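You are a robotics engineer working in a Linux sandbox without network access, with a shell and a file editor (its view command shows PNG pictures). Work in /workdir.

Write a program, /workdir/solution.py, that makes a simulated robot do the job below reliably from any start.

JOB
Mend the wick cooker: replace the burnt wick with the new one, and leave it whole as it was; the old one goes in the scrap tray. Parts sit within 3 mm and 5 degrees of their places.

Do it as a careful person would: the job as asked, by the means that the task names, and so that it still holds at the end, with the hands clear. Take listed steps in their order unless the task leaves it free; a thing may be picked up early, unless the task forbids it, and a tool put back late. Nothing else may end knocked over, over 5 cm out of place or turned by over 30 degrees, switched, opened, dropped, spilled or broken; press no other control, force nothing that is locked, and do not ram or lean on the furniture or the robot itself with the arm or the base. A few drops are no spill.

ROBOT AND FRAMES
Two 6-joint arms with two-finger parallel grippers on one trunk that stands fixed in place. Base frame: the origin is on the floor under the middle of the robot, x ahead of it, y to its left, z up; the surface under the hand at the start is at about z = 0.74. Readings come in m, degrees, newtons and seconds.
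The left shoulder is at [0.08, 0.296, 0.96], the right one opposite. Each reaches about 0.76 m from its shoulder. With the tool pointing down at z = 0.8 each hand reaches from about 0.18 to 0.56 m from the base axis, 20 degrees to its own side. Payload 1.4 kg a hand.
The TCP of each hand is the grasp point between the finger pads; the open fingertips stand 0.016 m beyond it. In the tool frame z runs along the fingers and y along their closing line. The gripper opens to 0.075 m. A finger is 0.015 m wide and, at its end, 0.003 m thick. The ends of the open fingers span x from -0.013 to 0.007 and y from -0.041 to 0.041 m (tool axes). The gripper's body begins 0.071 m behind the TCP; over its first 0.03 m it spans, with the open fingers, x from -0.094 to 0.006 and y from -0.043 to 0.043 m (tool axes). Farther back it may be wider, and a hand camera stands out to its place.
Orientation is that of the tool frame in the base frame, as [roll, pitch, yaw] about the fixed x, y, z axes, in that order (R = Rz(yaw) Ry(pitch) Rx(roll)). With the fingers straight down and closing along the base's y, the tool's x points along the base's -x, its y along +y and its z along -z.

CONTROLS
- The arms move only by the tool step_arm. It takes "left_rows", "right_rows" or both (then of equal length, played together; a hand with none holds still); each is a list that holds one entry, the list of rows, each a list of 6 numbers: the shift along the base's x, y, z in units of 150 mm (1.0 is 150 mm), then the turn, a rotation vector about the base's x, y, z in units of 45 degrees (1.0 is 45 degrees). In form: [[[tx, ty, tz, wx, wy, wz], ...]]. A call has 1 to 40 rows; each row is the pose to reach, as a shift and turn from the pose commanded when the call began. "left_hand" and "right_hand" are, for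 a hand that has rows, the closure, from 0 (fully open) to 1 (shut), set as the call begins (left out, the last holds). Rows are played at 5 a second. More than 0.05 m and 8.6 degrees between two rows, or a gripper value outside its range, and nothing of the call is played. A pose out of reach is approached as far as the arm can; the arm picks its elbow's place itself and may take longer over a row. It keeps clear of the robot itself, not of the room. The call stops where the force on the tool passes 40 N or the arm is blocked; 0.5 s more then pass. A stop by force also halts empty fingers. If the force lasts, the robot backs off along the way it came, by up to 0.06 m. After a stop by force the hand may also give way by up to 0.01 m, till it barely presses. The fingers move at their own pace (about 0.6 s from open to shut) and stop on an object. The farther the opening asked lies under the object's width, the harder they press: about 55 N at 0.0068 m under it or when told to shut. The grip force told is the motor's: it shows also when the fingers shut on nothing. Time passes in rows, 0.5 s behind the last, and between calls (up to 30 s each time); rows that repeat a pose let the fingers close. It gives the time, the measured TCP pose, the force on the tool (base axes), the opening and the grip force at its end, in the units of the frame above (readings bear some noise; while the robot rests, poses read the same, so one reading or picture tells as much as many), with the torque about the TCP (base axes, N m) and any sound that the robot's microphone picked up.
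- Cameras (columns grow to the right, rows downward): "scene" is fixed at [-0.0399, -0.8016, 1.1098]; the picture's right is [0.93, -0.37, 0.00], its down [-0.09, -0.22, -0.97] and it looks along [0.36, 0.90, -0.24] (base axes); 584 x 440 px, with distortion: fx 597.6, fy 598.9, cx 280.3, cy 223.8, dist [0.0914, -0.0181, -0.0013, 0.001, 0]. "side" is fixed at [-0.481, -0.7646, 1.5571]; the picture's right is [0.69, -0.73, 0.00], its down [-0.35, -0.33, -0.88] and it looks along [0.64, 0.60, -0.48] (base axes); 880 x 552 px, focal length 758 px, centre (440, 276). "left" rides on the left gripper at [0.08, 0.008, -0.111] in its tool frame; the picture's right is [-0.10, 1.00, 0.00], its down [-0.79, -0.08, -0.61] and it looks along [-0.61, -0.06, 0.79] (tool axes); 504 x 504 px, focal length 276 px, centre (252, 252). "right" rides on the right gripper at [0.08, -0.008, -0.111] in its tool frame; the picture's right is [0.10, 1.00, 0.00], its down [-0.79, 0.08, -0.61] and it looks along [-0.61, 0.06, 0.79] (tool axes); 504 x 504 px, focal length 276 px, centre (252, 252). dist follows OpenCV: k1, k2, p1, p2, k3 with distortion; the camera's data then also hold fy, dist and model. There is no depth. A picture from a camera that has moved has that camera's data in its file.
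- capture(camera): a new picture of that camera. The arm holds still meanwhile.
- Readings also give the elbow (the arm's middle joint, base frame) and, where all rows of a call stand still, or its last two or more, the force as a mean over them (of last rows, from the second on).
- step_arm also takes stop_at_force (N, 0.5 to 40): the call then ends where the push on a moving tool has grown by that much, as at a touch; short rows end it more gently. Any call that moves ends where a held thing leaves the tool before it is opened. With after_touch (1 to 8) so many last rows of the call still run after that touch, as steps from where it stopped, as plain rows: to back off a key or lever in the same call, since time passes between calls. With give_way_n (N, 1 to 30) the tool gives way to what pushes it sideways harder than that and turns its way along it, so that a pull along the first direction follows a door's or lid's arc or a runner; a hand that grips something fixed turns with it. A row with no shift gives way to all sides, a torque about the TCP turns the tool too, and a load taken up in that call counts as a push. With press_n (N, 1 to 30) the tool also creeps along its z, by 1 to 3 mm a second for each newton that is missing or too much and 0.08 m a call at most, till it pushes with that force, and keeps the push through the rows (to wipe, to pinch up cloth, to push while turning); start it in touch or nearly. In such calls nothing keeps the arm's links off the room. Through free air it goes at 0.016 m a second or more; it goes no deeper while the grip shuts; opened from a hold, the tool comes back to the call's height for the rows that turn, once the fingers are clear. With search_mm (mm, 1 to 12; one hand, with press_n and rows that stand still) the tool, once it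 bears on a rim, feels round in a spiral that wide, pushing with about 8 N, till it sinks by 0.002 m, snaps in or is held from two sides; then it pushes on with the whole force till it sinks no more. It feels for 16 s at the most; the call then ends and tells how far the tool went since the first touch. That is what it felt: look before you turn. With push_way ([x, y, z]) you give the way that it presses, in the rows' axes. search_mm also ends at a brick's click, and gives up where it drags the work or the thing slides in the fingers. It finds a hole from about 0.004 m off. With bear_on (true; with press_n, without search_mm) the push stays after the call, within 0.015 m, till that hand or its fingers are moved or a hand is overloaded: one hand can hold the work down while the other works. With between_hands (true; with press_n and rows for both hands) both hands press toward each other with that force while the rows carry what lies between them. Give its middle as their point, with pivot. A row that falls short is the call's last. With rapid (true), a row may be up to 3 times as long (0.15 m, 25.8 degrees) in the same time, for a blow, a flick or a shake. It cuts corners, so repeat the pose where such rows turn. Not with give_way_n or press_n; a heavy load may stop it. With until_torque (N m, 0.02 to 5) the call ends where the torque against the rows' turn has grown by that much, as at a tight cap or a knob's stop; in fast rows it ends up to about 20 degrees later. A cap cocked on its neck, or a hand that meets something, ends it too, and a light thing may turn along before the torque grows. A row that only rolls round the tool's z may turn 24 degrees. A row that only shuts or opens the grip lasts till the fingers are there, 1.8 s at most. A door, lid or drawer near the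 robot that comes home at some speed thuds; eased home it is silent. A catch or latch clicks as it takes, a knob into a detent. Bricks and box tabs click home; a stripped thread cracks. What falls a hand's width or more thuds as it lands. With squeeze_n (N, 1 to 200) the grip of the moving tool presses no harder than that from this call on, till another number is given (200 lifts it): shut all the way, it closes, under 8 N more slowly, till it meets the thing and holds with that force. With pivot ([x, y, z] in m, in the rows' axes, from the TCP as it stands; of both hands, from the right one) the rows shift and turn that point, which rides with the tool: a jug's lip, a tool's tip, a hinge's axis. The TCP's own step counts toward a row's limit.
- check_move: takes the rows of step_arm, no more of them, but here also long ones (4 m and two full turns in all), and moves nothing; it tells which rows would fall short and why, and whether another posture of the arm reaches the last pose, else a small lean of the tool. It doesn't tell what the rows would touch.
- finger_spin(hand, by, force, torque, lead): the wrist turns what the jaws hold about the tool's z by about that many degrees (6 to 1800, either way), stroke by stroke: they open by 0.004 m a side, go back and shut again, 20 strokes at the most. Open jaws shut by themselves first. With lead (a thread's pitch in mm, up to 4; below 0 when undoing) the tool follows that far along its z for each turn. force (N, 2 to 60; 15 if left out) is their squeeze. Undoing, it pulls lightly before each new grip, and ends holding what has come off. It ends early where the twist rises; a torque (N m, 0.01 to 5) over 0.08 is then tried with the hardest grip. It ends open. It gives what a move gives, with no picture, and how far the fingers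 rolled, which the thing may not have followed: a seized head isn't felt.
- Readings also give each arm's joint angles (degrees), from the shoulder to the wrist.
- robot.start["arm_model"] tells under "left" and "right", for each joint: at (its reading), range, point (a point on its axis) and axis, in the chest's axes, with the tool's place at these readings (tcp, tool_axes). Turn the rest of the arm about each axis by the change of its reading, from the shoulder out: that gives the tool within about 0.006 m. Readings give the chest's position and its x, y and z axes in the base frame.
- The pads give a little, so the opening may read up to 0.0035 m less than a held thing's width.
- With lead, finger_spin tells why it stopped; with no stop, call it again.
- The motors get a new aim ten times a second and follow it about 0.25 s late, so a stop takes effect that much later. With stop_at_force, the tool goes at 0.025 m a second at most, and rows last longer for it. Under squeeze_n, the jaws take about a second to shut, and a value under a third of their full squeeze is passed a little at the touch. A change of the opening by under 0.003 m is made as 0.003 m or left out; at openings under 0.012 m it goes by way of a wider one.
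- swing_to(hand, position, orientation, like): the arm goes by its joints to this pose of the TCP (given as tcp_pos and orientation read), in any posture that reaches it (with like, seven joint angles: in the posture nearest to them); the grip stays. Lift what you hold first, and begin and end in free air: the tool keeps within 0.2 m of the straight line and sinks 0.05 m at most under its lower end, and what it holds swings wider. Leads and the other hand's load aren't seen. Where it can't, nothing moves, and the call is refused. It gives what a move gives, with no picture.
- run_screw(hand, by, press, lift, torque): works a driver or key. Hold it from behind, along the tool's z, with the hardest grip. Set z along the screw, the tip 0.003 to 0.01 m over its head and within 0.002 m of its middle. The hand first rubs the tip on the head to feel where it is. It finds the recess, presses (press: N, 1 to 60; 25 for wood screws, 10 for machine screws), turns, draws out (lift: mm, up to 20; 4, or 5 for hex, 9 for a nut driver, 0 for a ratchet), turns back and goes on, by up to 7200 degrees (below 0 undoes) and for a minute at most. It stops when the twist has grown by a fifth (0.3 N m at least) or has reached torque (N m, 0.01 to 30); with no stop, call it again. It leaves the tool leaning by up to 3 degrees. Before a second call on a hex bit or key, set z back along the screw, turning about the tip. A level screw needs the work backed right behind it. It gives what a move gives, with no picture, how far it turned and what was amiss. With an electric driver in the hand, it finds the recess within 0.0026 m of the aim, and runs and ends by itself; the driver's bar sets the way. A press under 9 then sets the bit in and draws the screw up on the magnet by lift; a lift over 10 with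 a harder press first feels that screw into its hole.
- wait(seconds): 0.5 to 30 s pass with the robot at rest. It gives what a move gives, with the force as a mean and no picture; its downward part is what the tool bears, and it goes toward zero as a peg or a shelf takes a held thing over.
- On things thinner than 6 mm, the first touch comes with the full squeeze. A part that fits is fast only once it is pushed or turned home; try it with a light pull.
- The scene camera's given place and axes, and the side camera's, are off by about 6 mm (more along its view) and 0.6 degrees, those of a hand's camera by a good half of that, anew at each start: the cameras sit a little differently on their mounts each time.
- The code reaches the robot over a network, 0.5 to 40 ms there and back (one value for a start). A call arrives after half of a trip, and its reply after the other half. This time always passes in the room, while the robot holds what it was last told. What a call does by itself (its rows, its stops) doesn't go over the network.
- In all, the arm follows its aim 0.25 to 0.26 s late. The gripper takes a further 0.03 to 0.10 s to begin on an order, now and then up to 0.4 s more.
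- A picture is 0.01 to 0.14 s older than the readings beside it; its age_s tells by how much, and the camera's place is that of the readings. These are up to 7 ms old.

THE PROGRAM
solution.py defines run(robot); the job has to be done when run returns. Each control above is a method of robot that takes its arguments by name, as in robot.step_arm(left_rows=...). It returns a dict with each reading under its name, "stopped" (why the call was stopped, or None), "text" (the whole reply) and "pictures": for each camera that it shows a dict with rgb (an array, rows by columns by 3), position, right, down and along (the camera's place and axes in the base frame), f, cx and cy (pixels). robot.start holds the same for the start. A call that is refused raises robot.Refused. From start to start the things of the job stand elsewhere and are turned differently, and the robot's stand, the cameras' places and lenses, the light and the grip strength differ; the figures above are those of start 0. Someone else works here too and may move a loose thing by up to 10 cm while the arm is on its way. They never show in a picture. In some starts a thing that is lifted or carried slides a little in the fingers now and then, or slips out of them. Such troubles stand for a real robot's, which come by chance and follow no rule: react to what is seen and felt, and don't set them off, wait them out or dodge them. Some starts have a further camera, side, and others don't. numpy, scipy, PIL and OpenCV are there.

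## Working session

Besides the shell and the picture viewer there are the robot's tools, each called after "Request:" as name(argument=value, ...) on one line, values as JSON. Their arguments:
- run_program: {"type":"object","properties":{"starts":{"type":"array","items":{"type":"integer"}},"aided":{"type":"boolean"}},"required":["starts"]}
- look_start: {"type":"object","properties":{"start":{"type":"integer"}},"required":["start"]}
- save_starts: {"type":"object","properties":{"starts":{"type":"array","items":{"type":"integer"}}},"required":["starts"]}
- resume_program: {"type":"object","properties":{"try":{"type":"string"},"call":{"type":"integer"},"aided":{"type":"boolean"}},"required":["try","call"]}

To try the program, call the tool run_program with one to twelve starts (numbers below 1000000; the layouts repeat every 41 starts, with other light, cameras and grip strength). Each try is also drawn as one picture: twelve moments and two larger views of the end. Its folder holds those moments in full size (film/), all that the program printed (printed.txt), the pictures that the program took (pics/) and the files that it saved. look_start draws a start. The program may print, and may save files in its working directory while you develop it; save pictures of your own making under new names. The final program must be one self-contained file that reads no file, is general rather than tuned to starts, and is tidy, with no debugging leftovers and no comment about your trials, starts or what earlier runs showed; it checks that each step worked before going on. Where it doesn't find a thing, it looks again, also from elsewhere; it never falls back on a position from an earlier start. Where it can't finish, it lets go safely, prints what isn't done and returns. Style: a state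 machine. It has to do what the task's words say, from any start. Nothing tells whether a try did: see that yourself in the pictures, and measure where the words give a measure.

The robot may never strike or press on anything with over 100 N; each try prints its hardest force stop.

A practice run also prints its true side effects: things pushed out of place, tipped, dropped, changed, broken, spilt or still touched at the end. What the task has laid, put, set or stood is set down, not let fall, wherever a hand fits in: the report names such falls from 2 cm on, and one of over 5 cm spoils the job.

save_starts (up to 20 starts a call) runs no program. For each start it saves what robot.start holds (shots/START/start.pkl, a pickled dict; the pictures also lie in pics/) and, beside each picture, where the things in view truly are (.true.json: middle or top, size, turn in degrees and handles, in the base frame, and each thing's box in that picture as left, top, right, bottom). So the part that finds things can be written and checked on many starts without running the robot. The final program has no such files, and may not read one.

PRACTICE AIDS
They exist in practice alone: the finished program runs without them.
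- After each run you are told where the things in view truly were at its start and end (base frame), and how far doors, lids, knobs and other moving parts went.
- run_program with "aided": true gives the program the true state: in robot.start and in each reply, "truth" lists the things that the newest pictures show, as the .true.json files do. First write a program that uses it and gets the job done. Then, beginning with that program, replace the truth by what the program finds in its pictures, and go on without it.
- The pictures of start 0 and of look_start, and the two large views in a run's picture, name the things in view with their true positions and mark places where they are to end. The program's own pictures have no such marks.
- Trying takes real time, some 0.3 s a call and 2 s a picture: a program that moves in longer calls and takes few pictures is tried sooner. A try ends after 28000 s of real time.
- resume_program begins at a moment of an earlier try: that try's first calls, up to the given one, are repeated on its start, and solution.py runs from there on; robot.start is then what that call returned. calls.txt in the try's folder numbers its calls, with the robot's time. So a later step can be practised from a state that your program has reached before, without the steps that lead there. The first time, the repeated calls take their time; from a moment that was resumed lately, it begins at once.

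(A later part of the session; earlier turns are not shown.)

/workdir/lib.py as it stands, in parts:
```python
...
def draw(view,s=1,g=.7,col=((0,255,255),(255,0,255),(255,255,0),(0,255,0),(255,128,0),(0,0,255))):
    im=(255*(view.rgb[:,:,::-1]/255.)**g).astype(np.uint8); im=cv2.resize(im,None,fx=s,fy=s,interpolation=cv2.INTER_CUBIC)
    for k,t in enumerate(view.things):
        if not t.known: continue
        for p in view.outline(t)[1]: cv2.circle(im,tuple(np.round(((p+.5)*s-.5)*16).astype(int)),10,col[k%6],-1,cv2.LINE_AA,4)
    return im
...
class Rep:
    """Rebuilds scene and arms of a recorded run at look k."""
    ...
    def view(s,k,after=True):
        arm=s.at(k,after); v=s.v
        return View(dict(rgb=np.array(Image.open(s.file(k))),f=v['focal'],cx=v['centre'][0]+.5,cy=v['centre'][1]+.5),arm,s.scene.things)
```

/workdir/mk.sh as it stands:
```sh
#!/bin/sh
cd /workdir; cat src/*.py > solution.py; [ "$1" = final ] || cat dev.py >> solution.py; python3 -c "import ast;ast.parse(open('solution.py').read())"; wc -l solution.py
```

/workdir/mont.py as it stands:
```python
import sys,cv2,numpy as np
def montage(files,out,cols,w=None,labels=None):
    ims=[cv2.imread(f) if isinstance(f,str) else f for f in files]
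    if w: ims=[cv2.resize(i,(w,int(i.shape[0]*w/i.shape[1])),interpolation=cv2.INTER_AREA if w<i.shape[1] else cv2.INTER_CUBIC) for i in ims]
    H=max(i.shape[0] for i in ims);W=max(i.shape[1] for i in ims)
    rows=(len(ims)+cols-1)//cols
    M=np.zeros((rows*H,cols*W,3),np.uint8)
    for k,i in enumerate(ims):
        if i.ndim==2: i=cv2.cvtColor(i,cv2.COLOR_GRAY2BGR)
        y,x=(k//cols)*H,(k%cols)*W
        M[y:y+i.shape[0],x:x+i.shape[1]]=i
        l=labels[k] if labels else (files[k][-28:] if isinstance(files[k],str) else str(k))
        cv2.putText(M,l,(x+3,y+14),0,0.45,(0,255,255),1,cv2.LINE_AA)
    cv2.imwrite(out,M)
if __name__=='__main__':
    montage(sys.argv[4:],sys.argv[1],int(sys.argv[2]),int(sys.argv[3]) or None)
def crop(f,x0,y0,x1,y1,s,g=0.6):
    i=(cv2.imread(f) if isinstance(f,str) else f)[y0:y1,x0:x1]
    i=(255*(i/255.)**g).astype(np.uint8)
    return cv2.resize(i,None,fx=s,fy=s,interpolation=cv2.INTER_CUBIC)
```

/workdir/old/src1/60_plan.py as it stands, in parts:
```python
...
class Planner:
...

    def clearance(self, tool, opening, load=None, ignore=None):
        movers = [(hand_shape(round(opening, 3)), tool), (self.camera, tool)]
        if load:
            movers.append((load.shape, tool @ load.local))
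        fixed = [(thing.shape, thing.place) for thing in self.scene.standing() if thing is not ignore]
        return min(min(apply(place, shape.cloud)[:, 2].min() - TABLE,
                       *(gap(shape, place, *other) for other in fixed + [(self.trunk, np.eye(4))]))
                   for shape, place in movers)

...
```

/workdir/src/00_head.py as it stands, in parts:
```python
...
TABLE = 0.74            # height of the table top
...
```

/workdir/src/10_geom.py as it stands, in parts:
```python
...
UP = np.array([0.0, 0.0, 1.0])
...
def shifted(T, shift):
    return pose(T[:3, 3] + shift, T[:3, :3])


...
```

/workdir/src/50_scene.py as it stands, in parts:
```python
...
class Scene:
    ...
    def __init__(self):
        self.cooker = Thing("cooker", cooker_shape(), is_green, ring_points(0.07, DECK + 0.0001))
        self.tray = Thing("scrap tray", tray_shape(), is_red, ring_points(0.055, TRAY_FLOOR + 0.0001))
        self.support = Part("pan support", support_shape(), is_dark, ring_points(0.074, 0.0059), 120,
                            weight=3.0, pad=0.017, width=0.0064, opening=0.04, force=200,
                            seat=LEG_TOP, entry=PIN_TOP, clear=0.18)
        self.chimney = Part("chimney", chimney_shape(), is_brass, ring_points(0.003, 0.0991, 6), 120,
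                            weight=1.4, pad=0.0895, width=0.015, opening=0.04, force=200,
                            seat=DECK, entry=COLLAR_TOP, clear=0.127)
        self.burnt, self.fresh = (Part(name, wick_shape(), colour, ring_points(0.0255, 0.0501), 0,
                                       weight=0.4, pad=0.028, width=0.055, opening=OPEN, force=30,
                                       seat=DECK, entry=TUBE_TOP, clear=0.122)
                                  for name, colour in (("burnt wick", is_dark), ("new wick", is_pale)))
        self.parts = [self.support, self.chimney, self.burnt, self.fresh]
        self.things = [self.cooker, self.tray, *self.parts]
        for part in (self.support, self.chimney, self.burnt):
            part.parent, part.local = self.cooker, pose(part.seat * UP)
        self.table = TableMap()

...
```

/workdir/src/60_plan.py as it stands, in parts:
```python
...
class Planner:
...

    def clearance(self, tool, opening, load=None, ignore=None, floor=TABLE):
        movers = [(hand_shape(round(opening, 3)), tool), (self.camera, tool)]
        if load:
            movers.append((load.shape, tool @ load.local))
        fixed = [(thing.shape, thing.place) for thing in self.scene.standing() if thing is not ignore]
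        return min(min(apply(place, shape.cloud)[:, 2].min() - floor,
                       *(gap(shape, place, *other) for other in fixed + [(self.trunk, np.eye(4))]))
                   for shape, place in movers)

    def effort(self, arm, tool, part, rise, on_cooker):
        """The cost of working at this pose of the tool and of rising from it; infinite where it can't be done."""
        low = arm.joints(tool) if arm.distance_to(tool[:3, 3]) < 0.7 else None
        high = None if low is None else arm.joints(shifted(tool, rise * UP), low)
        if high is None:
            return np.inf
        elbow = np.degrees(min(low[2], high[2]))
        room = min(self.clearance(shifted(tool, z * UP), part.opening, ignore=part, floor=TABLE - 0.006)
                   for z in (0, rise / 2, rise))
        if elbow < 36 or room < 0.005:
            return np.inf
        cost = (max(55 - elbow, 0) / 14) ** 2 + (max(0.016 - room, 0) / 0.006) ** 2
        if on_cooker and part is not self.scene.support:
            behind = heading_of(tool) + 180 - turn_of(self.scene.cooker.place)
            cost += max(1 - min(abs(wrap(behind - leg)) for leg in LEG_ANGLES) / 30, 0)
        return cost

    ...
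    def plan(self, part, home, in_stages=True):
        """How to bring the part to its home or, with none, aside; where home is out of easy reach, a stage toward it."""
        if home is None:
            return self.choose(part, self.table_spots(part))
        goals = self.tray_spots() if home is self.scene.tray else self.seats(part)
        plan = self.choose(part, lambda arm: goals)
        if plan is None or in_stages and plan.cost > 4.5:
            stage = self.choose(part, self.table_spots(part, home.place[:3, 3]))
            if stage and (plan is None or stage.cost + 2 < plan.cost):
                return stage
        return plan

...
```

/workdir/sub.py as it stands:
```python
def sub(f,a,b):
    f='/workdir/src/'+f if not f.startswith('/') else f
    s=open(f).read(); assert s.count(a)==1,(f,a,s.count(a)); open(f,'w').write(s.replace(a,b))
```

View /workdir/v/a.png

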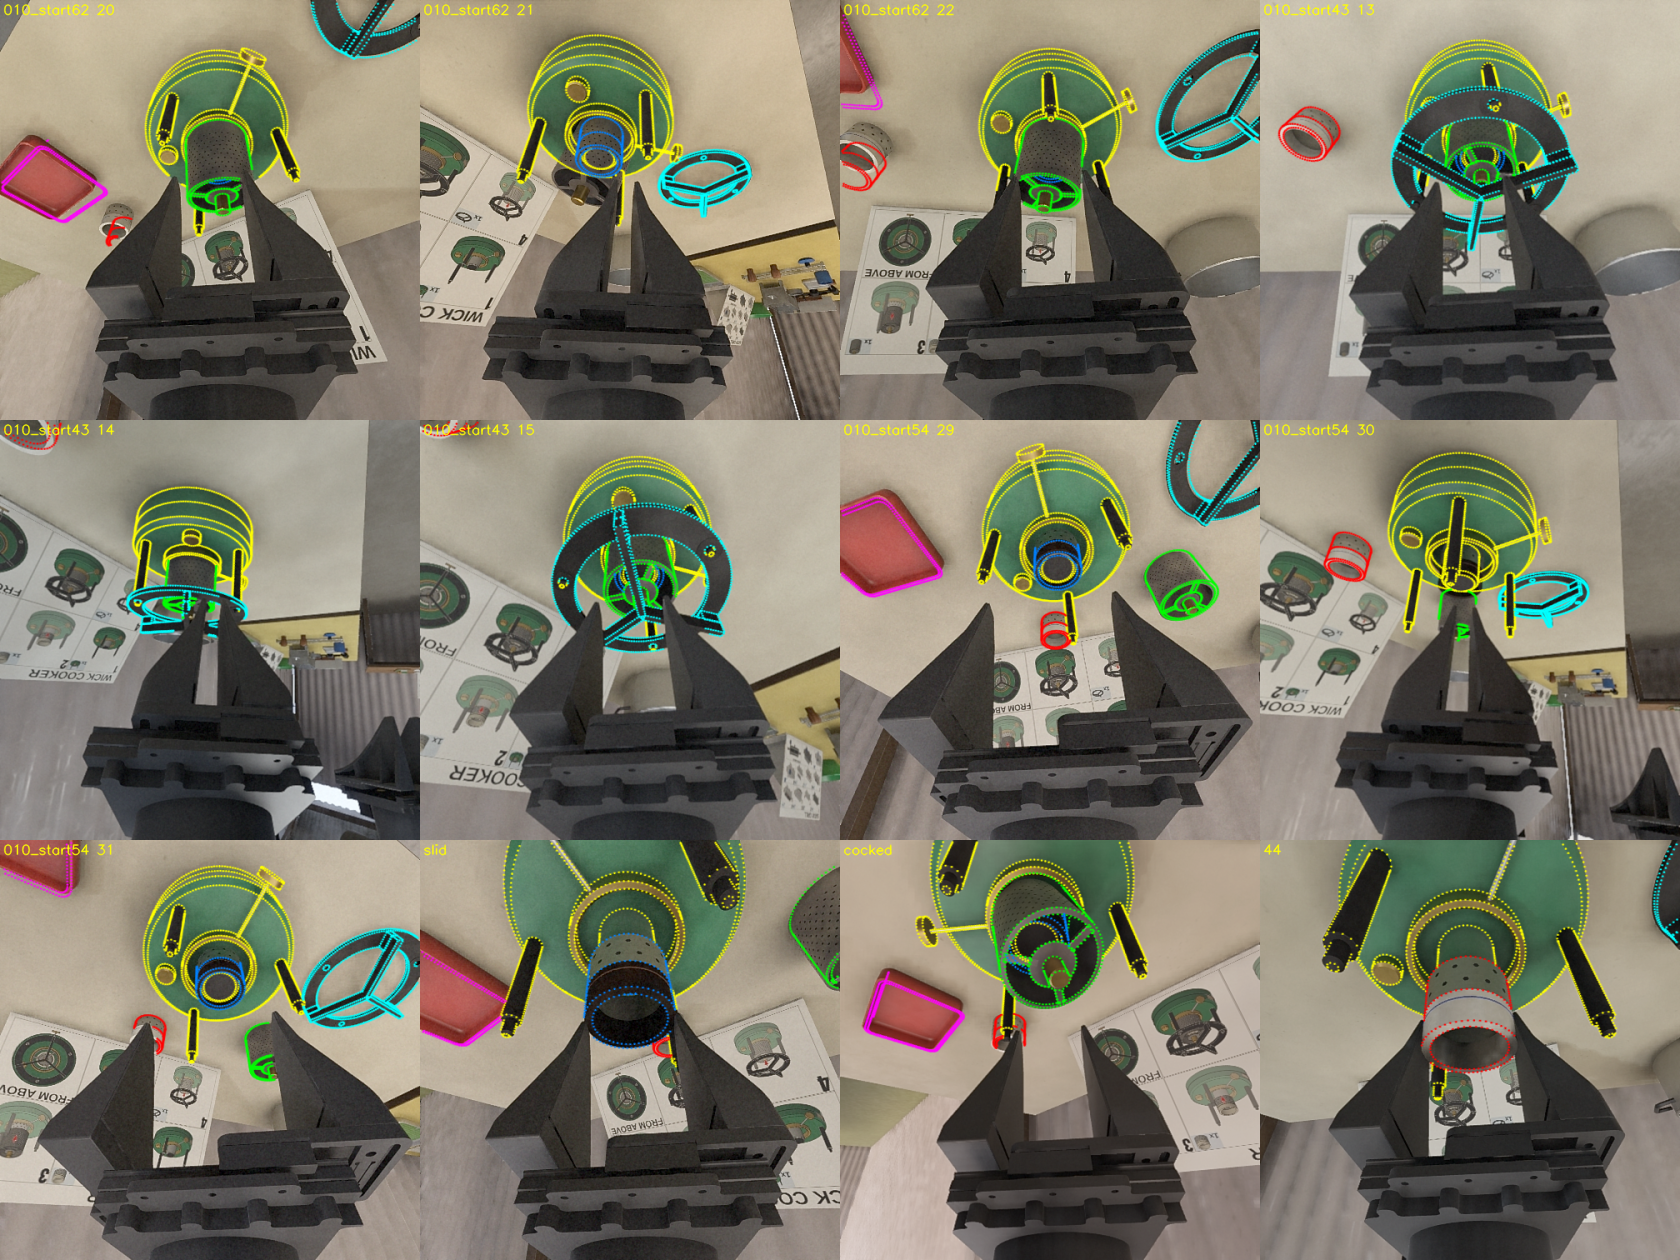

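```bash
cd /workdir; python3 - <<'E'
from sub import sub
f='60_plan.py'
sub(f,'''load=None, ignore=None, floor=TABLE):''','''load=None, ignore=None):''')
sub(f,".min() - floor,",".min() - TABLE,")
sub(f,'''        room = min(self.clearance(shifted(tool, z * UP), part.opening, ignore=part, floor=TABLE - 0.006)
                   for z in (0, rise / 2, rise))
        if elbow < 36 or room < 0.005:
            return np.inf
        cost = (max(55 - elbow, 0) / 14) ** 2 + (max(0.016 - room, 0) / 0.006) ** 2
''','''        rooms = [self.clearance(shifted(tool, z * UP), part.opening, ignore=part) for z in (0, 0.01, rise / 2, rise)]
        if elbow < 36 or min(rooms) < 0.003:
            return np.inf
        cost = (max(55 - elbow, 0) / 14) ** 2 + (max(0.016 - min(rooms[1:]), 0) / 0.006) ** 2
''')
sub(f,'''            if stage and (plan is None or stage.cost + 2 < plan.cost):
''','''            onward = stage and np.linalg.norm((stage.place - part.place)[:2, 3]) > 0.05
            if stage and (plan is None or onward and stage.cost + 2 < plan.cost):
''')
sub('50_scene.py','pad=0.028','pad=0.029')
E
export OMP_NUM_THREADS=1 OPENBLAS_NUM_THREADS=1; (python3 t6.py $(seq 0 20) > /tmp/a.txt 2>&1 &  python3 t6.py $(seq 21 40) > /tmp/b.txt 2>&1; wait); cat /tmp/a.txt /tmp/b.txt | cut -c1-200; ./mk.sh
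```

```text
0 l c1.8 l20 h-0 (0.36,0.45) | l c2.2 l20 h0 (0.55,0.45) | l c0.4 l20 h0 | l c0.4 l20 h20 | l c0.0 l20 h0 | l c0.1 l20 h-11 0s
1 l c3.5 l20 h0 (0.41,0.49) | l c2.5 l25 h-0 (0.58,0.42) | l c0.1 l20 h0 | l c0.3 l20 h0 | l c0.3 l25 h0 | l c0.7 l20 h28 0s
2 l c23.8 l35 h0 (0.41,-0.24) | l c1.7 l20 h-0 (0.40,0.50) | l c0.5 l20 h0 | l c0.5 l20 h20 | l c0.3 l20 h20 | l c5.1 l35 h51 1s
3 l c1.8 l20 h-0 (0.52,0.39) | l c2.3 l20 h-0 (0.36,0.29) | l c1.7 l30 h0 | r c4.4 l35 h0 | l c0.0 l20 h0 | l c0.1 l20 h-12 1s
4 l c2.1 l20 h-0 (0.41,0.43) | l c1.8 l20 h0 (0.28,0.07) | l c0.3 l20 h0 | l c0.6 l25 h0 | l c0.2 l20 h0 | l c0.5 l20 h-23 0s
5 l c2.4 l20 h0 (0.42,0.48) | l c2.4 l20 h0 (0.58,0.40) | l c0.4 l25 h0 | l c0.1 l20 h0 | l c0.3 l20 h0 | l c0.6 l20 h25 0s
6 l c2.1 l20 h0 (0.44,0.37) | l c2.4 l20 h-0 (0.56,0.26) | l c0.6 l25 h0 | l c0.6 l20 h0 | l c0.2 l20 h0 | l c0.5 l20 h-23 1s
7 l c2.4 l20 h-0 (0.55,0.35) | l c1.5 l20 h-0 (0.38,0.29) | r c3.8 l35 h0 | r c4.1 l35 h-20 | l c0.0 l20 h0 | l c0.7 l20 h28 2s
8 l c1.7 l20 h0 (0.40,0.40) | l c2.7 l20 h0 (0.52,0.29) | l c0.5 l20 h0 | l c1.2 l25 h-20 | l c0.4 l20 h-20 | l c0.1 l20 h9 1s
9 l c2.2 l25 h0 (0.47,0.43) | l c2.0 l20 h0 (0.38,0.05) | l c1.7 l30 h0 | relay r c3.6 l30 h0 (0.47,-0.02) | l c0.8 l15 h20 | l c0.4 l20 h20 | l c0.5 l25 h-17 3s
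10 l c2.4 l20 h-0 (0.47,0.39) | l c3.2 l25 h0 (0.59,0.28) | l c1.4 l30 h0 | r c3.5 l35 h-0 | l c0.3 l25 h0 | l c0.7 l20 h-28 1s
11 l c23.0 l35 h0 (0.41,-0.24) | l c1.7 l20 h0 (0.46,0.49) | l c0.5 l20 h0 | l c1.6 l30 h0 | l c0.3 l20 h20 | l c4.7 l35 h45 1s
12 l c1.8 l20 h-0 (0.48,0.42) | l c1.7 l20 h-0 (0.29,0.03) | l c1.6 l30 h-0 | r c4.2 l35 h20 | l c0.3 l20 h20 | l c0.1 l20 h-10 1s
13 l c1.8 l20 h-0 (0.53,0.46) | l c2.0 l20 h-0 (0.36,0.39) | l c0.4 l20 h0 | l c4.0 l30 h-20 | l c0.0 l20 h0 | l c0.1 l20 h9 1s
14 l c1.8 l20 h0 (0.46,0.40) | l c2.5 l20 h0 (0.30,0.50) | l c0.8 l25 h0 | l c0.4 l20 h-20 | l c0.0 l20 h0 | l c0.1 l20 h10 1s
15 l c3.6 l20 h-0 (0.35,0.49) | l c1.6 l20 h0 (0.53,0.50) | l c0.4 l20 h-0 | l c0.4 l20 h0 | l c0.0 l20 h0 | l c0.3 l20 h-18 0s
16 l c1.7 l20 h0 (0.38,0.42) | l c2.0 l20 h0 (0.55,0.35) | l c0.7 l20 h0 | relay r c2.8 l25 h0 (0.48,-0.01) | l c0.7 l20 h-20 | l c0.6 l20 h20 | l c0.0 l20 h-1 2s
17 l c2.4 l20 h0 (0.38,0.43) | l c1.4 l20 h0 (0.55,0.37) | l c0.1 l20 h0 | l c0.1 l20 h0 | l c0.0 l20 h0 | l c0.7 l20 h-32 0s
18 l c1.7 l20 h0 (0.47,0.45) | l c3.5 l25 h0 (0.59,0.34) | l c1.9 l30 h0 | l c0.8 l25 h-20 | l c0.6 l25 h-20 | l c0.1 l20 h8 1s
19 l c3.0 l20 h0 (0.36,0.49) | l c1.7 l20 h0 (0.53,0.43) | l c0.5 l20 h0 | l c0.5 l20 h20 | l c0.3 l20 h20 | l c0.3 l20 h-17 0s
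20 l c2.6 l20 h-0 (0.44,0.48) | l c2.3 l20 h0 (0.28,0.52) | l c0.4 l20 h0 | l c0.4 l20 h-20 | l c0.0 l20 h0 | l c0.0 l20 h5 0s
21 l c2.2 l20 h-0 (0.46,0.32) | l c2.8 l20 h0 (0.35,0.48) | r c0.4 l25 h0 | r c0.4 l25 h0 | l c0.0 l20 h0 | l c0.5 l20 h-26 0s
22 l c2.6 l20 h0 (0.38,0.34) | l c3.1 l20 h0 (0.56,0.37) | r c0.5 l20 h-0 | l c0.7 l25 h20 | l c0.3 l20 h20 | l c0.3 l20 h-19 1s
23 l c1.8 l20 h-0 (0.50,0.42) | l c2.1 l20 h0 (0.38,0.29) | l c1.7 l30 h0 | relay r c3.9 l35 h0 (0.44,-0.02) | l c0.4 l20 h20 | l c0.0 l20 h0 | l c0.1 l20 h-13 2s
24 l c2.3 l25 h-0 (0.55,0.35) | l c2.2 l25 h0 (0.40,0.26) | l c0.8 l25 h0 | relay r c4.8 l30 h0 (0.36,0.03) | l c0.9 l20 h-20 | l c0.8 l25 h-20 | l c0.6 l25 h3 2s
25 l c1.8 l20 h-0 (0.50,0.31) | l c2.5 l20 h0 (0.38,0.45) | r c0.8 l25 h0 | r c1.4 l25 h20 | l c0.0 l20 h-0 | l c0.1 l20 h10 1s
26 l c1.8 l20 h0 (0.38,0.43) | l c1.7 l20 h0 (0.55,0.37) | l c0.5 l20 h0 | relay r c1.7 l20 h0 (0.46,-0.01) | l c0.5 l20 h20 | l c0.3 l20 h20 | l c0.1 l20 h-12 1s
27 l c1.8 l20 h0 (0.46,0.40) | l c3.4 l20 h0 (0.56,0.28) | l c1.8 l30 h0 | relay r c1.4 l20 h0 (0.38,-0.02) | l c0.5 l20 h-20 | l c0.3 l20 h-20 | l c0.1 l20 h12 2s
28 l c1.8 l20 h-0 (0.38,0.39) | l c2.6 l20 h0 (0.56,0.39) | l c0.5 l20 h0 | r c0.8 l25 h20 | l c0.3 l20 h-20 | l c0.1 l20 h11 1s
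29 l c2.1 l20 h0 (0.48,0.42) | l c2.6 l20 h-0 (0.36,0.31) | l c1.6 l30 h0 | relay r c3.9 l35 h0 (0.44,-0.02) | l c0.2 l20 h0 | l c0.0 l20 h0 | l c0.4 l20 h-23 2s
30 l c2.2 l20 h-0 (0.44,0.42) | l c2.6 l25 h0 (0.59,0.34) | l c0.5 l25 h0 | relay r c1.8 l20 h-0 (0.38,0.04) | l c0.1 l20 h0 | l c0.2 l25 h0 | l c0.5 l20 h25 2s
31 l c2.8 l20 h-0 (0.41,0.49) | l c2.8 l25 h0 (0.58,0.43) | l c0.8 l25 h-0 | l c1.1 l25 h20 | l c0.8 l25 h20 | l c0.0 l20 h-4 1s
32 l c1.7 l20 h-0 (0.38,0.40) | l c2.2 l20 h0 (0.56,0.40) | l c0.5 l20 h0 | r c1.4 l25 h0 | l c0.0 l20 h0 | l c0.0 l20 h3 1s
33 l c2.3 l20 h0 (0.50,0.45) | l c2.2 l20 h0 (0.36,0.35) | l c0.2 l20 h0 | relay r c3.3 l25 h0 (0.35,0.07) | l c0.2 l20 h-0 | l c0.0 l20 h0 | l c0.6 l20 h29 1s
34 l c1.7 l20 h-0 (0.41,0.35) | l c2.9 l20 h0 (0.53,0.25) | r c1.5 l25 h0 | r c1.5 l25 h20 | l c0.5 l20 h-20 | l c0.0 l20 h5 1s
35 l c2.0 l20 h-0 (0.52,0.39) | l c2.0 l20 h0 (0.36,0.31) | l c3.0 l35 h0 | l c0.4 l25 h0 | l c0.0 l20 h0 | l c0.3 l20 h-21 1s
36 l c1.8 l20 h0 (0.38,0.35) | l c3.0 l20 h0 (0.56,0.35) | l c0.6 l20 h0 | r c0.2 l20 h0 | l c0.5 l20 h-20 | l c0.0 l20 h4 0s
37 l c1.7 l20 h-0 (0.50,0.39) | l c2.3 l20 h-0 (0.36,0.29) | l c1.8 l30 h0 | r c3.6 l35 h0 | l c0.0 l20 h0 | l c0.0 l20 h-2 1s
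38 l c2.0 l20 h0 (0.36,0.43) | l c2.3 l20 h-0 (0.55,0.43) | l c0.6 l20 h-20 | l c0.2 l20 h-0 | l c0.0 l20 h0 | l c0.3 l20 h-21 0s
39 r c1.9 l20 h-0 (0.28,0.16) | l c1.6 l25 h0 (0.48,0.16) | r c3.4 l20 h-61 | r c0.5 l20 h-20 | l c0.3 l25 h0 | r c0.1 l20 h12 3s
40 l c2.0 l20 h-0 (0.48,0.35) | l c2.5 l20 h-0 (0.35,0.48) | l c0.1 l20 h-0 | r c1.8 l30 h-20 | l c0.0 l20 h0 | l c0.3 l20 h20 1s
1855 solution.py
```

Request:
run_program(starts=[103,125,85,136])

```text
start 103: the program ran to its end; ended at 476 s after 294 calls; force stops 0; side effects: none; picture: runs/012_start103/film.png
truly, at the start (base frame, m): wick cooker middle [0.448, 0.078, 0.816], turned -145.0 degrees; new wick middle [0.49, -0.205, 0.765], turned -135.0 degrees; burner chimney middle [0.452, 0.072, 0.844], turned -145.0 degrees; pan support middle [0.452, 0.071, 0.897], turned -145.0 degrees; burnt wick middle [0.452, 0.072, 0.82], turned -145.0 degrees; stove scrap top [0.35, -0.23, 0.744], turned -90.0 degrees; scrap tray middle [0.35, -0.23, 0.754], turned -90.0 degrees
truly, at the end (base frame, m): wick cooker middle [0.448, 0.078, 0.816], turned -145.0 degrees; new wick middle [0.452, 0.072, 0.82], turned -104.0 degrees; burner chimney middle [0.451, 0.072, 0.844], turned -145.0 degrees; pan support middle [0.453, 0.072, 0.897], turned -145.0 degrees; burnt wick middle [0.351, -0.233, 0.769], turned -179.0 degrees; stove scrap top [0.35, -0.23, 0.744], turned -90.0 degrees; scrap tray middle [0.35, -0.23, 0.754], turned -90.0 degrees
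take: the burnt wick isn't where it was
take: the right arm can't reach far enough
set_down: the burnt wick can't stand there
take: the chimney isn't between the fingers
fit: the chimney doesn't enter its seat
fit: the chimney doesn't enter its seat
The cooker has its new wick and is whole again; the burnt wick is in the scrap tray.
calls 294 looks 88 robot s 475.6 real s 666 cpu 47

start 125: the program ran to its end; ended at 834 s after 572 calls; force stops 0; side effects: none; picture: runs/012_start125/film.png
truly, at the start (base frame, m): wick cooker middle [0.51, 0.355, 0.816], turned -156.0 degrees; new wick middle [0.526, 0.109, 0.765], turned -12.0 degrees; burner chimney middle [0.513, 0.348, 0.844], turned -156.0 degrees; pan support middle [0.513, 0.347, 0.897], turned -156.0 degrees; burnt wick middle [0.513, 0.348, 0.82], turned -156.0 degrees; stove scrap top [0.4, -0.03, 0.744], turned -90.0 degrees; scrap tray middle [0.4, -0.03, 0.754], turned -90.0 degrees
truly, at the end (base frame, m): wick cooker middle [0.51, 0.355, 0.816], turned -156.0 degrees; new wick middle [0.512, 0.347, 0.82], turned 37.0 degrees; burner chimney middle [0.359, 0.219, 0.789], turned 175.0 degrees; pan support middle [0.445, 0.583, 0.757], turned -112.0 degrees; burnt wick middle [0.407, -0.033, 0.769], turned 128.0 degrees; stove scrap top [0.4, -0.03, 0.744], turned -90.0 degrees
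take: the burnt wick doesn't show in the hand
set_down: the burnt wick can't stand there
set_down: the burnt wick can't stand there
set_down: the burnt wick can't stand there
fit: the chimney doesn't enter its seat
fit: the chimney doesn't enter its seat
take: the left arm stopped in row 10 (left hand): the held thing left the tool; the commanded pose is now the measured one
take: the chimney isn't between the fingers
take: the chimney isn't between the fingers
Not done: the pan support isn't in its place; the chimney isn't in its place
calls 572 looks 167 robot s 834.3 real s 1145 cpu 56

start 85: the program ran to its end; ended at 446 s after 276 calls; force stops 0; side effects: none; picture: runs/012_start85/film.png
truly, at the start (base frame, m): wick cooker middle [0.461, 0.144, 0.816], turned -123.0 degrees; new wick middle [0.555, -0.217, 0.765], turned -53.0 degrees; burner chimney middle [0.468, 0.14, 0.844], turned -123.0 degrees; pan support middle [0.468, 0.14, 0.897], turned -123.0 degrees; burnt wick middle [0.468, 0.14, 0.82], turned -123.0 degrees; stove scrap top [0.4, -0.18, 0.744], turned -90.0 degrees; scrap tray middle [0.4, -0.18, 0.754], turned -90.0 degrees
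truly, at the end (base frame, m): wick cooker middle [0.461, 0.144, 0.816], turned -123.0 degrees; new wick middle [0.467, 0.14, 0.82], turned 20.0 degrees; burner chimney middle [0.467, 0.14, 0.844], turned -123.0 degrees; pan support middle [0.468, 0.14, 0.897], turned -122.0 degrees; burnt wick middle [0.398, -0.18, 0.769], turned -177.0 degrees; stove scrap top [0.4, -0.18, 0.744], turned -90.0 degrees; scrap tray middle [0.4, -0.18, 0.754], turned -90.0 degrees
take: the burnt wick doesn't show in the hand
fit: the chimney doesn't enter its seat
The cooker has its new wick and is whole again; the burnt wick is in the scrap tray.
calls 276 looks 84 robot s 445.9 real s 606 cpu 41

start 136: the program ran to its end; ended at 420 s after 235 calls; force stops 0; side effects: none; picture: runs/012_start136/film.png
truly, at the start (base frame, m): wick cooker middle [0.448, 0.225, 0.816], turned -92.0 degrees; new wick middle [0.643, 0.173, 0.765], turned -159.0 degrees; burner chimney middle [0.455, 0.225, 0.844], turned -92.0 degrees; pan support middle [0.456, 0.225, 0.897], turned -92.0 degrees; burnt wick middle [0.455, 0.225, 0.82], turned -92.0 degrees; stove scrap top [0.4, -0.03, 0.744], turned -90.0 degrees; scrap tray middle [0.4, -0.03, 0.754], turned -90.0 degrees
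truly, at the end (base frame, m): wick cooker middle [0.448, 0.225, 0.816], turned -92.0 degrees; new wick middle [0.643, 0.173, 0.765], turned -159.0 degrees; burner chimney middle [0.563, 0.394, 0.789], turned -61.0 degrees; pan support middle [0.412, 0.467, 0.757], turned -63.0 degrees; burnt wick middle [0.359, 0.62, 0.765], turned -8.0 degrees; stove scrap top [0.4, -0.03, 0.744], turned -90.0 degrees
take: the burnt wick doesn't show in the hand
set_down: the burnt wick can't stand there
set_down: the burnt wick can't stand there
set_down: the burnt wick can't stand there
set_down: the burnt wick can't stand there
set_down: the burnt wick can't stand there
set_down: the burnt wick can't stand there
set_down: the burnt wick can't stand there
set_down: the burnt wick can't stand there
set_down: the burnt wick can't stand there
set_down: the burnt wick can't stand there
Not done: the pan support isn't in its place; the chimney isn't in its place; the burnt wick isn't in its place; the new wick isn't in its place
calls 235 looks 54 robot s 420.0 real s 599 cpu 30
```

```bash
cd /workdir; cat > lg.sh <<'E'
#!/bin/sh
# lg.sh run from_call to_call
awk -v a=$2 -v b=$3 '{n=substr($1,2)+0; if(n>=a&&n<=b)print}' runs/$1*/log.txt | sed 's/ off \[.*//; s/ jerr .*//; s/^\[\([0-9]*\) [0-9]*s\]/\1/' | cut -c1-${4:-190}
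E
chmod +x lg.sh; for r in 012_start103 012_start125 012_start85 012_start136; do echo $r; grep -n "TROUBLE" runs/$r/log.txt | cut -d: -f2- | cut -c1-90; done; ./lg.sh 012_start136 60 125
```

```text
012_start103
[73 147s] !!TROUBLE the burnt wick isn't where it was
[85 166s] !!TROUBLE the right arm can't reach far enough
[100 196s] !!TROUBLE the burnt wick can't stand there
[163 297s] !!TROUBLE the chimney isn't between the fingers
[203 349s] !!TROUBLE the chimney doesn't enter its seat
[220 368s] !!TROUBLE the chimney doesn't enter its seat
012_start125
[84 150s] !!TROUBLE the burnt wick doesn't show in the hand
[97 176s] !!TROUBLE the burnt wick can't stand there
[110 199s] !!TROUBLE the burnt wick can't stand there
[123 221s] !!TROUBLE the burnt wick can't stand there
[232 370s] !!TROUBLE the chimney doesn't enter its seat
[372 568s] !!TROUBLE the chimney doesn't enter its seat
[469 695s] !!TROUBLE the left arm stopped in row 10 (left hand): the held thing left the t
[552 803s] !!TROUBLE the chimney isn't between the fingers
[566 822s] !!TROUBLE the chimney isn't between the fingers
012_start85
[82 150s] !!TROUBLE the burnt wick doesn't show in the hand
[200 334s] !!TROUBLE the chimney doesn't enter its seat
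012_start136
[83 148s] !!TROUBLE the burnt wick doesn't show in the hand
[98 178s] !!TROUBLE the burnt wick can't stand there
[111 200s] !!TROUBLE the burnt wick can't stand there
[124 222s] !!TROUBLE the burnt wick can't stand there
[137 243s] !!TROUBLE the burnt wick can't stand there
[150 266s] !!TROUBLE the burnt wick can't stand there
[163 288s] !!TROUBLE the burnt wick can't stand there
[176 311s] !!TROUBLE the burnt wick can't stand there
[189 333s] !!TROUBLE the burnt wick can't stand there
[202 355s] !!TROUBLE the burnt wick can't stand there
[215 378s] !!TROUBLE the burnt wick can't stand there
60   follow l 10 err [1.6 -1.3 7.3]
61   follow l 5 err [-1.2 0.5 0.4]
62 LOOK 22 left [555.6 399.9 863.7]
62    fit chimney q0.66 d[0.6 -0.3 4.8 1.1 -0.6 2.5] z20.7 tilt0.4
63   follow l 3 err [2.4 0.5 5.5]
64   follow l 6 err [0.5 0.5 4.8]
65   follow l 3 err [1.2 0.4 8.3]
66 LOOK 23 left [558.0 399.5 843.3]
66    fit chimney q0.60 d[0.7 0.5 -0.2 0.8 0.5 3.1] z0.3 tilt0.3
67   grip l 0.04 -> 0.0396
68   follow l 7 err [-0.5 -0.1 -0.2]
69 LOOK 24 left [557.5 399.5 898.1]
69    fit chimney q0.62 d[-0.9 -0.9 -0.0 0.0 -0.0 11.8] at[560.6 399.9] -62.1
69  plan burnt wick left cost 0.5 lean 20 swing 0 to scrap tray [402.6 -19.9 744.1]
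69 == pick left burnt wick 
70   follow l 2 err [0.4 0.6 -0.0]
71   follow l 12 err [-0.9 -1.5 -1.6]
72   follow l 3 err [-2.4 0.7 -1.6]
73   grip l 0.075 -> 0.0745
74 LOOK 25 left [448.6 232.2 886.1]
74    fit cooker q0.78 d[0.2 0.1 -0.0 -0.0 0.0 0.0] at[453.8 229.9] -92.4 | burnt wick q0.65 d[0.1 0.8 -0.7 0.5 0.3 -0.0] loc[0.1 0.8 54.3] tilt0.5 turn-0.0
75   follow l 2 err [0.2 0.5 -0.8]
75   settle 0.2->0.2 in 0 [-0.2 -0.5 0.8 -0.1 -0.2 0.0]
76 LOOK 26 left [451.7 231.5 869.9]
76    fit cooker q0.78 d[-0.3 -0.7 0.0 0.0 0.0 -0.1] at[453.4 229.1] -92.5 | burnt wick q0.65 d[-0.1 -0.2 -0.1 -0.3 0.1 0.0] loc[0.0 0.6 54.2] tilt0.3 turn-0.0
77   follow l 5 err [-0.8 0.0 -0.1]
77   settle 0.6->0.6 in 0 [0.8 -0.0 0.1 -0.1 -0.0 0.0]
78 LOOK 27 left [450.5 230.6 831.6]
78    fit cooker q0.77 d[-0.6 -0.8 -0.0 -0.0 -0.0 0.0] at[452.9 228.4] -92.4 | burnt wick q0.58 d[-0.0 -0.4 0.1 -0.5 -0.0 0.0] loc[-0.0 0.2 54.3] tilt0.4 turn0.0
79   grip l 0 -> 0.055
80 LOOK 28 left [450.3 230.8 831.8]
80    fit burnt wick q0.54 d[8.3 0.7 19.0 -0.1 0.2 0.0] z33.6 tilt0.6
81   follow l 3 err [-0.3 1.6 -2.4]
82   follow l 17 err [-1.6 1.0 -2.1]
83 LOOK 29 left [448.8 230.8 918.1]
83    nofit ['burnt wick'] [0.44, 0.43, 0.43, 0.43, 0.41, 0.36]
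83 !!TROUBLE the burnt wick doesn't show in the hand
83 == recover left
84   grip l 0 -> 0.055
85 LOOK 30 left [449.1 231.5 918.0]
85    nofit ['burnt wick'] [0.43, 0.43, 0.42, 0.42, 0.41, 0.36]
86   follow l 7 err [-1.2 -0.3 -1.3]
86 == recover right
86  plan burnt wick left cost 0.0 lean 21 swing 0 to scrap tray [402.6 -19.9 744.1]
86 == set_down left scrap tray 
87   follow l 1 err [0.4 -0.4 -1.2]
88   follow l 13 err [-2.0 0.0 1.2]
89   follow l 7 err [-1.5 0.7 -1.5]
90 LOOK 31 left [399.0 -17.4 850.8]
90    nofit ['burnt wick'] [0.38, 0.38, 0.38, 0.37, 0.33, 0.3]
90    fit scrap tray q0.68 d[-6.7 -4.3 0.0 -0.0 0.0 -0.9] at[396.0 -24.2] 89.3
91   follow l 1 err [-1.2 0.5 -2.6]
92   follow l 6 err [-0.3 0.1 0.7]
93   follow l 5 err [-0.3 -0.8 1.0]
94   follow l 2 err [-1.8 0.3 1.4]
95   follow l 2 err [-1.2 0.0 0.6]
96   follow l 2 err [-0.7 -0.8 0.5]
97   follow l 2 err [-1.4 -0.2 0.1]
98   follow l 2 err [-0.3 -0.4 3.0]
98 !!TROUBLE the burnt wick can't stand there
98 == recover left
99   grip l 0 -> 0.055
100 LOOK 32 left [393.1 -23.2 781.5]
100    nofit ['burnt wick'] [0.44, 0.44, 0.42, 0.38, 0.35, 0.35]
101   follow l 7 err [-0.2 0.8 -1.1]
101 == recover right
101  plan burnt wick left cost 0.0 lean 21 swing 0 to scrap tray [396.0 -24.2 744.1]
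101 == set_down left scrap tray 
102   follow l 2 err [0.2 1.1 1.7]
103 LOOK 33 left [394.1 -21.2 853.9]
103    nofit ['burnt wick'] [0.4, 0.39, 0.39, 0.38, 0.33, 0.31]
103    fit scrap tray q0.63 d[0.3 1.1 -0.0 0.0 -0.0 0.2] at[396.2 -23.1] 89.6
104   follow l 1 err [-1.4 1.2 -0.1]
105   follow l 7 err [-0.8 -0.1 -1.1]
106   follow l 4 err [0.3 0.5 0.8]
107   follow l 2 err [-1.1 0.4 2.1]
108   follow l 2 err [-0.3 0.1 -0.1]
109   follow l 1 err [-0.9 -0.1 -0.1]
110   follow l 1 err [-0.9 0.9 0.8]
111   follow l 2 err [0.3 0.0 3.5]
111 !!TROUBLE the burnt wick can't stand there
111 == recover left
112   grip l 0 -> 0.055
113 LOOK 34 left [394.5 -21.3 781.9]
113    nofit ['burnt wick'] [0.42, 0.42, 0.41, 0.38, 0.31, 0.28]
114   follow l 7 err [-0.0 0.3 -1.5]
114 == recover right
114  plan burnt wick left cost 0.0 lean 21 swing 0 to scrap tray [396.2 -23.1 744.0]
114 == set_down left scrap tray 
115   follow l 2 err [1.2 -1.5 2.4]
116 LOOK 35 left [395.3 -22.7 854.6]
116    nofit ['burnt wick'] [0.42, 0.4, 0.4, 0.39, 0.35, 0.32]
116    fit scrap tray q0.64 d[-1.3 -0.9 -0.0 -0.0 -0.0 -0.2] at[395.0 -24.0] 89.4
117   follow l 1 err [-1.8 3.3 -2.3]
118   follow l 6 err [0.2 1.3 1.8]
119   follow l 5 err [-1.2 1.7 0.7]
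120   follow l 2 err [-0.0 1.3 -0.5]
121   follow l 1 err [1.9 -0.6 2.8]
122   follow l 2 err [-1.7 2.6 -0.9]
123   follow l 2 err [0.4 -0.1 0.2]
124   follow l 2 err [-0.2 -0.4 3.0]
124 !!TROUBLE the burnt wick can't stand there
124 == recover left
125   grip l 0 -> 0.055
```

```bash
cd /workdir; cat > vw.py <<'E'
from lib import *
# vw.py run:k[b] ...  (b = before the fit); crops round the middle
ims=[];lab=[]; R={}
box=eval(sys.argv[1]); S=int(sys.argv[2])
for a in sys.argv[3:]:
    run,ks=a.split(':'); r=R.setdefault(run,Rep(run))
    for k in ks.split(','):
        v=r.view(int(k.rstrip('bn')),after='b' not in k)
        if 'n' in k: v.things=[]
        im=draw(v,S,.55); x0,y0,x1,y1=[S*c for c in box]; ims.append(im[y0:y1,x0:x1]); lab.append(run[4:]+' '+k)
n=min(4,len(ims)) if len(ims)!=6 else 3
montage(ims,'v/a.png',n,min(1680//n,800),lab)
E
python3 vw.py "(130,90,370,330)" 3 012_start136:28n,28b,28,29b 012_start125:28n,28b,29n,29b 012_start103:24n,24b,25n,25b; ./lg.sh 012_start103 60 102 | grep -v follow
```

```text
60 LOOK 22 left [552.8 238.0 862.6]
60    fit chimney q0.78 d[-0.3 -0.1 0.1 0.1 -0.2 0.0] z24.1 tilt0.3
64 LOOK 23 left [554.2 236.2 838.2]
64    fit chimney q0.72 d[0.1 0.1 0.0 -0.1 0.1 -0.0] z-0.4 tilt0.2
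65   grip l 0.04 -> 0.0399
67 LOOK 24 left [552.8 235.8 889.4]
67    fit chimney q0.70 d[-0.3 -1.1 -0.0 0.0 -0.0 -0.2] at[558.5 234.5] -120.9
67  plan burnt wick right cost 0.3 lean 25 swing 0 to scrap tray [357.1 -232.2 744.0]
67 == pick right burnt wick 
72   grip r 0.075 -> 0.075
73 LOOK 25 right [444.1 62.0 883.3]
73    nofit ['cooker', 'burnt wick'] [0.44, 0.27, 0.17, 0.16, 0.15, 0.14]
73    fit cooker q0.71 d[13.5 5.0 -0.0 0.0 0.0 -0.8] at[460.4 71.2] -145.5
73    fit burnt wick q0.62 at[460.5 71.6] -145.5
73 !!TROUBLE the burnt wick isn't where it was
73 == recover left
73 == recover right
74  plan burnt wick right cost 1.0 lean 25 swing 0 to scrap tray [357.1 -232.2 744.0]
74 == pick right burnt wick 
76   grip r 0.075 -> 0.075
77 LOOK 26 right [454.6 67.5 883.6]
77    fit cooker q0.74 d[-0.2 -0.3 0.0 -0.0 0.0 0.1] at[460.2 70.9] -145.3 | burnt wick q0.61 d[-0.2 -0.0 -0.1 0.0 0.3 -0.0] loc[-0.4 -0.3 54.3] tilt0.2 turn-0.1
79   settle 1.2->0.9 in 1 [-1.1 -2.8 -2.7 -0.0 0.2 -0.0]
80 LOOK 27 right [459.1 71.6 873.3]
80    fit cooker q0.74 d[-0.7 0.9 -0.0 -0.0 -0.0 0.0] at[459.6 71.8] -145.3 | burnt wick q0.62 d[0.1 -0.0 0.0 0.0 -0.0 -0.0] loc[-0.3 -0.3 54.3] tilt0.3 turn-0.1
82   settle 1.1->0.8 in 1 [1.1 0.4 0.3 0.0 0.1 0.1]
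83 LOOK 28 right [456.1 69.5 831.2]
83    fit cooker q0.69 d[-0.2 0.5 -0.0 0.0 -0.0 -0.0] at[459.4 72.3] -145.3 | burnt wick q0.61 d[0.1 0.1 0.2 0.2 -0.2 0.0] loc[-0.2 -0.2 54.5] tilt0.4 turn-0.1
84   grip r 0 -> 0.0548
85 LOOK 29 right [455.9 68.8 831.2]
85    fit burnt wick q0.49 d[3.8 -0.1 13.9 -0.7 -8.4 0.2] z40.3 tilt7.9
85 !!TROUBLE the right arm can't reach far enough
85 == recover left
85 == recover right
86   grip r 0 -> 0.0548
87 LOOK 30 right [456.3 68.5 831.2]
87    fit burnt wick q0.48 d[1.4 0.0 1.1 0.0 1.9 -0.0] z38.8 tilt6.0
88  plan burnt wick right cost 0.0 lean 19 swing -0 to scrap tray [357.1 -232.2 744.0]
88 == set_down right scrap tray 
92 LOOK 31 right [352.6 -232.7 844.5]
92    nofit ['burnt wick'] [0.29, 0.28, 0.28, 0.28, 0.28, 0.28]
92    fit scrap tray q0.48 d[-0.8 -5.9 0.0 0.0 0.0 -0.3] at[356.3 -238.1] 89.8
100 !!TROUBLE the burnt wick can't stand there
100 == recover left
100 == recover right
101   grip r 0 -> 0.0548
102 LOOK 32 right [359.3 -236.9 778.7]
102    nofit ['burnt wick'] [0.29, 0.29, 0.28, 0.27, 0.25, 0.25]
```

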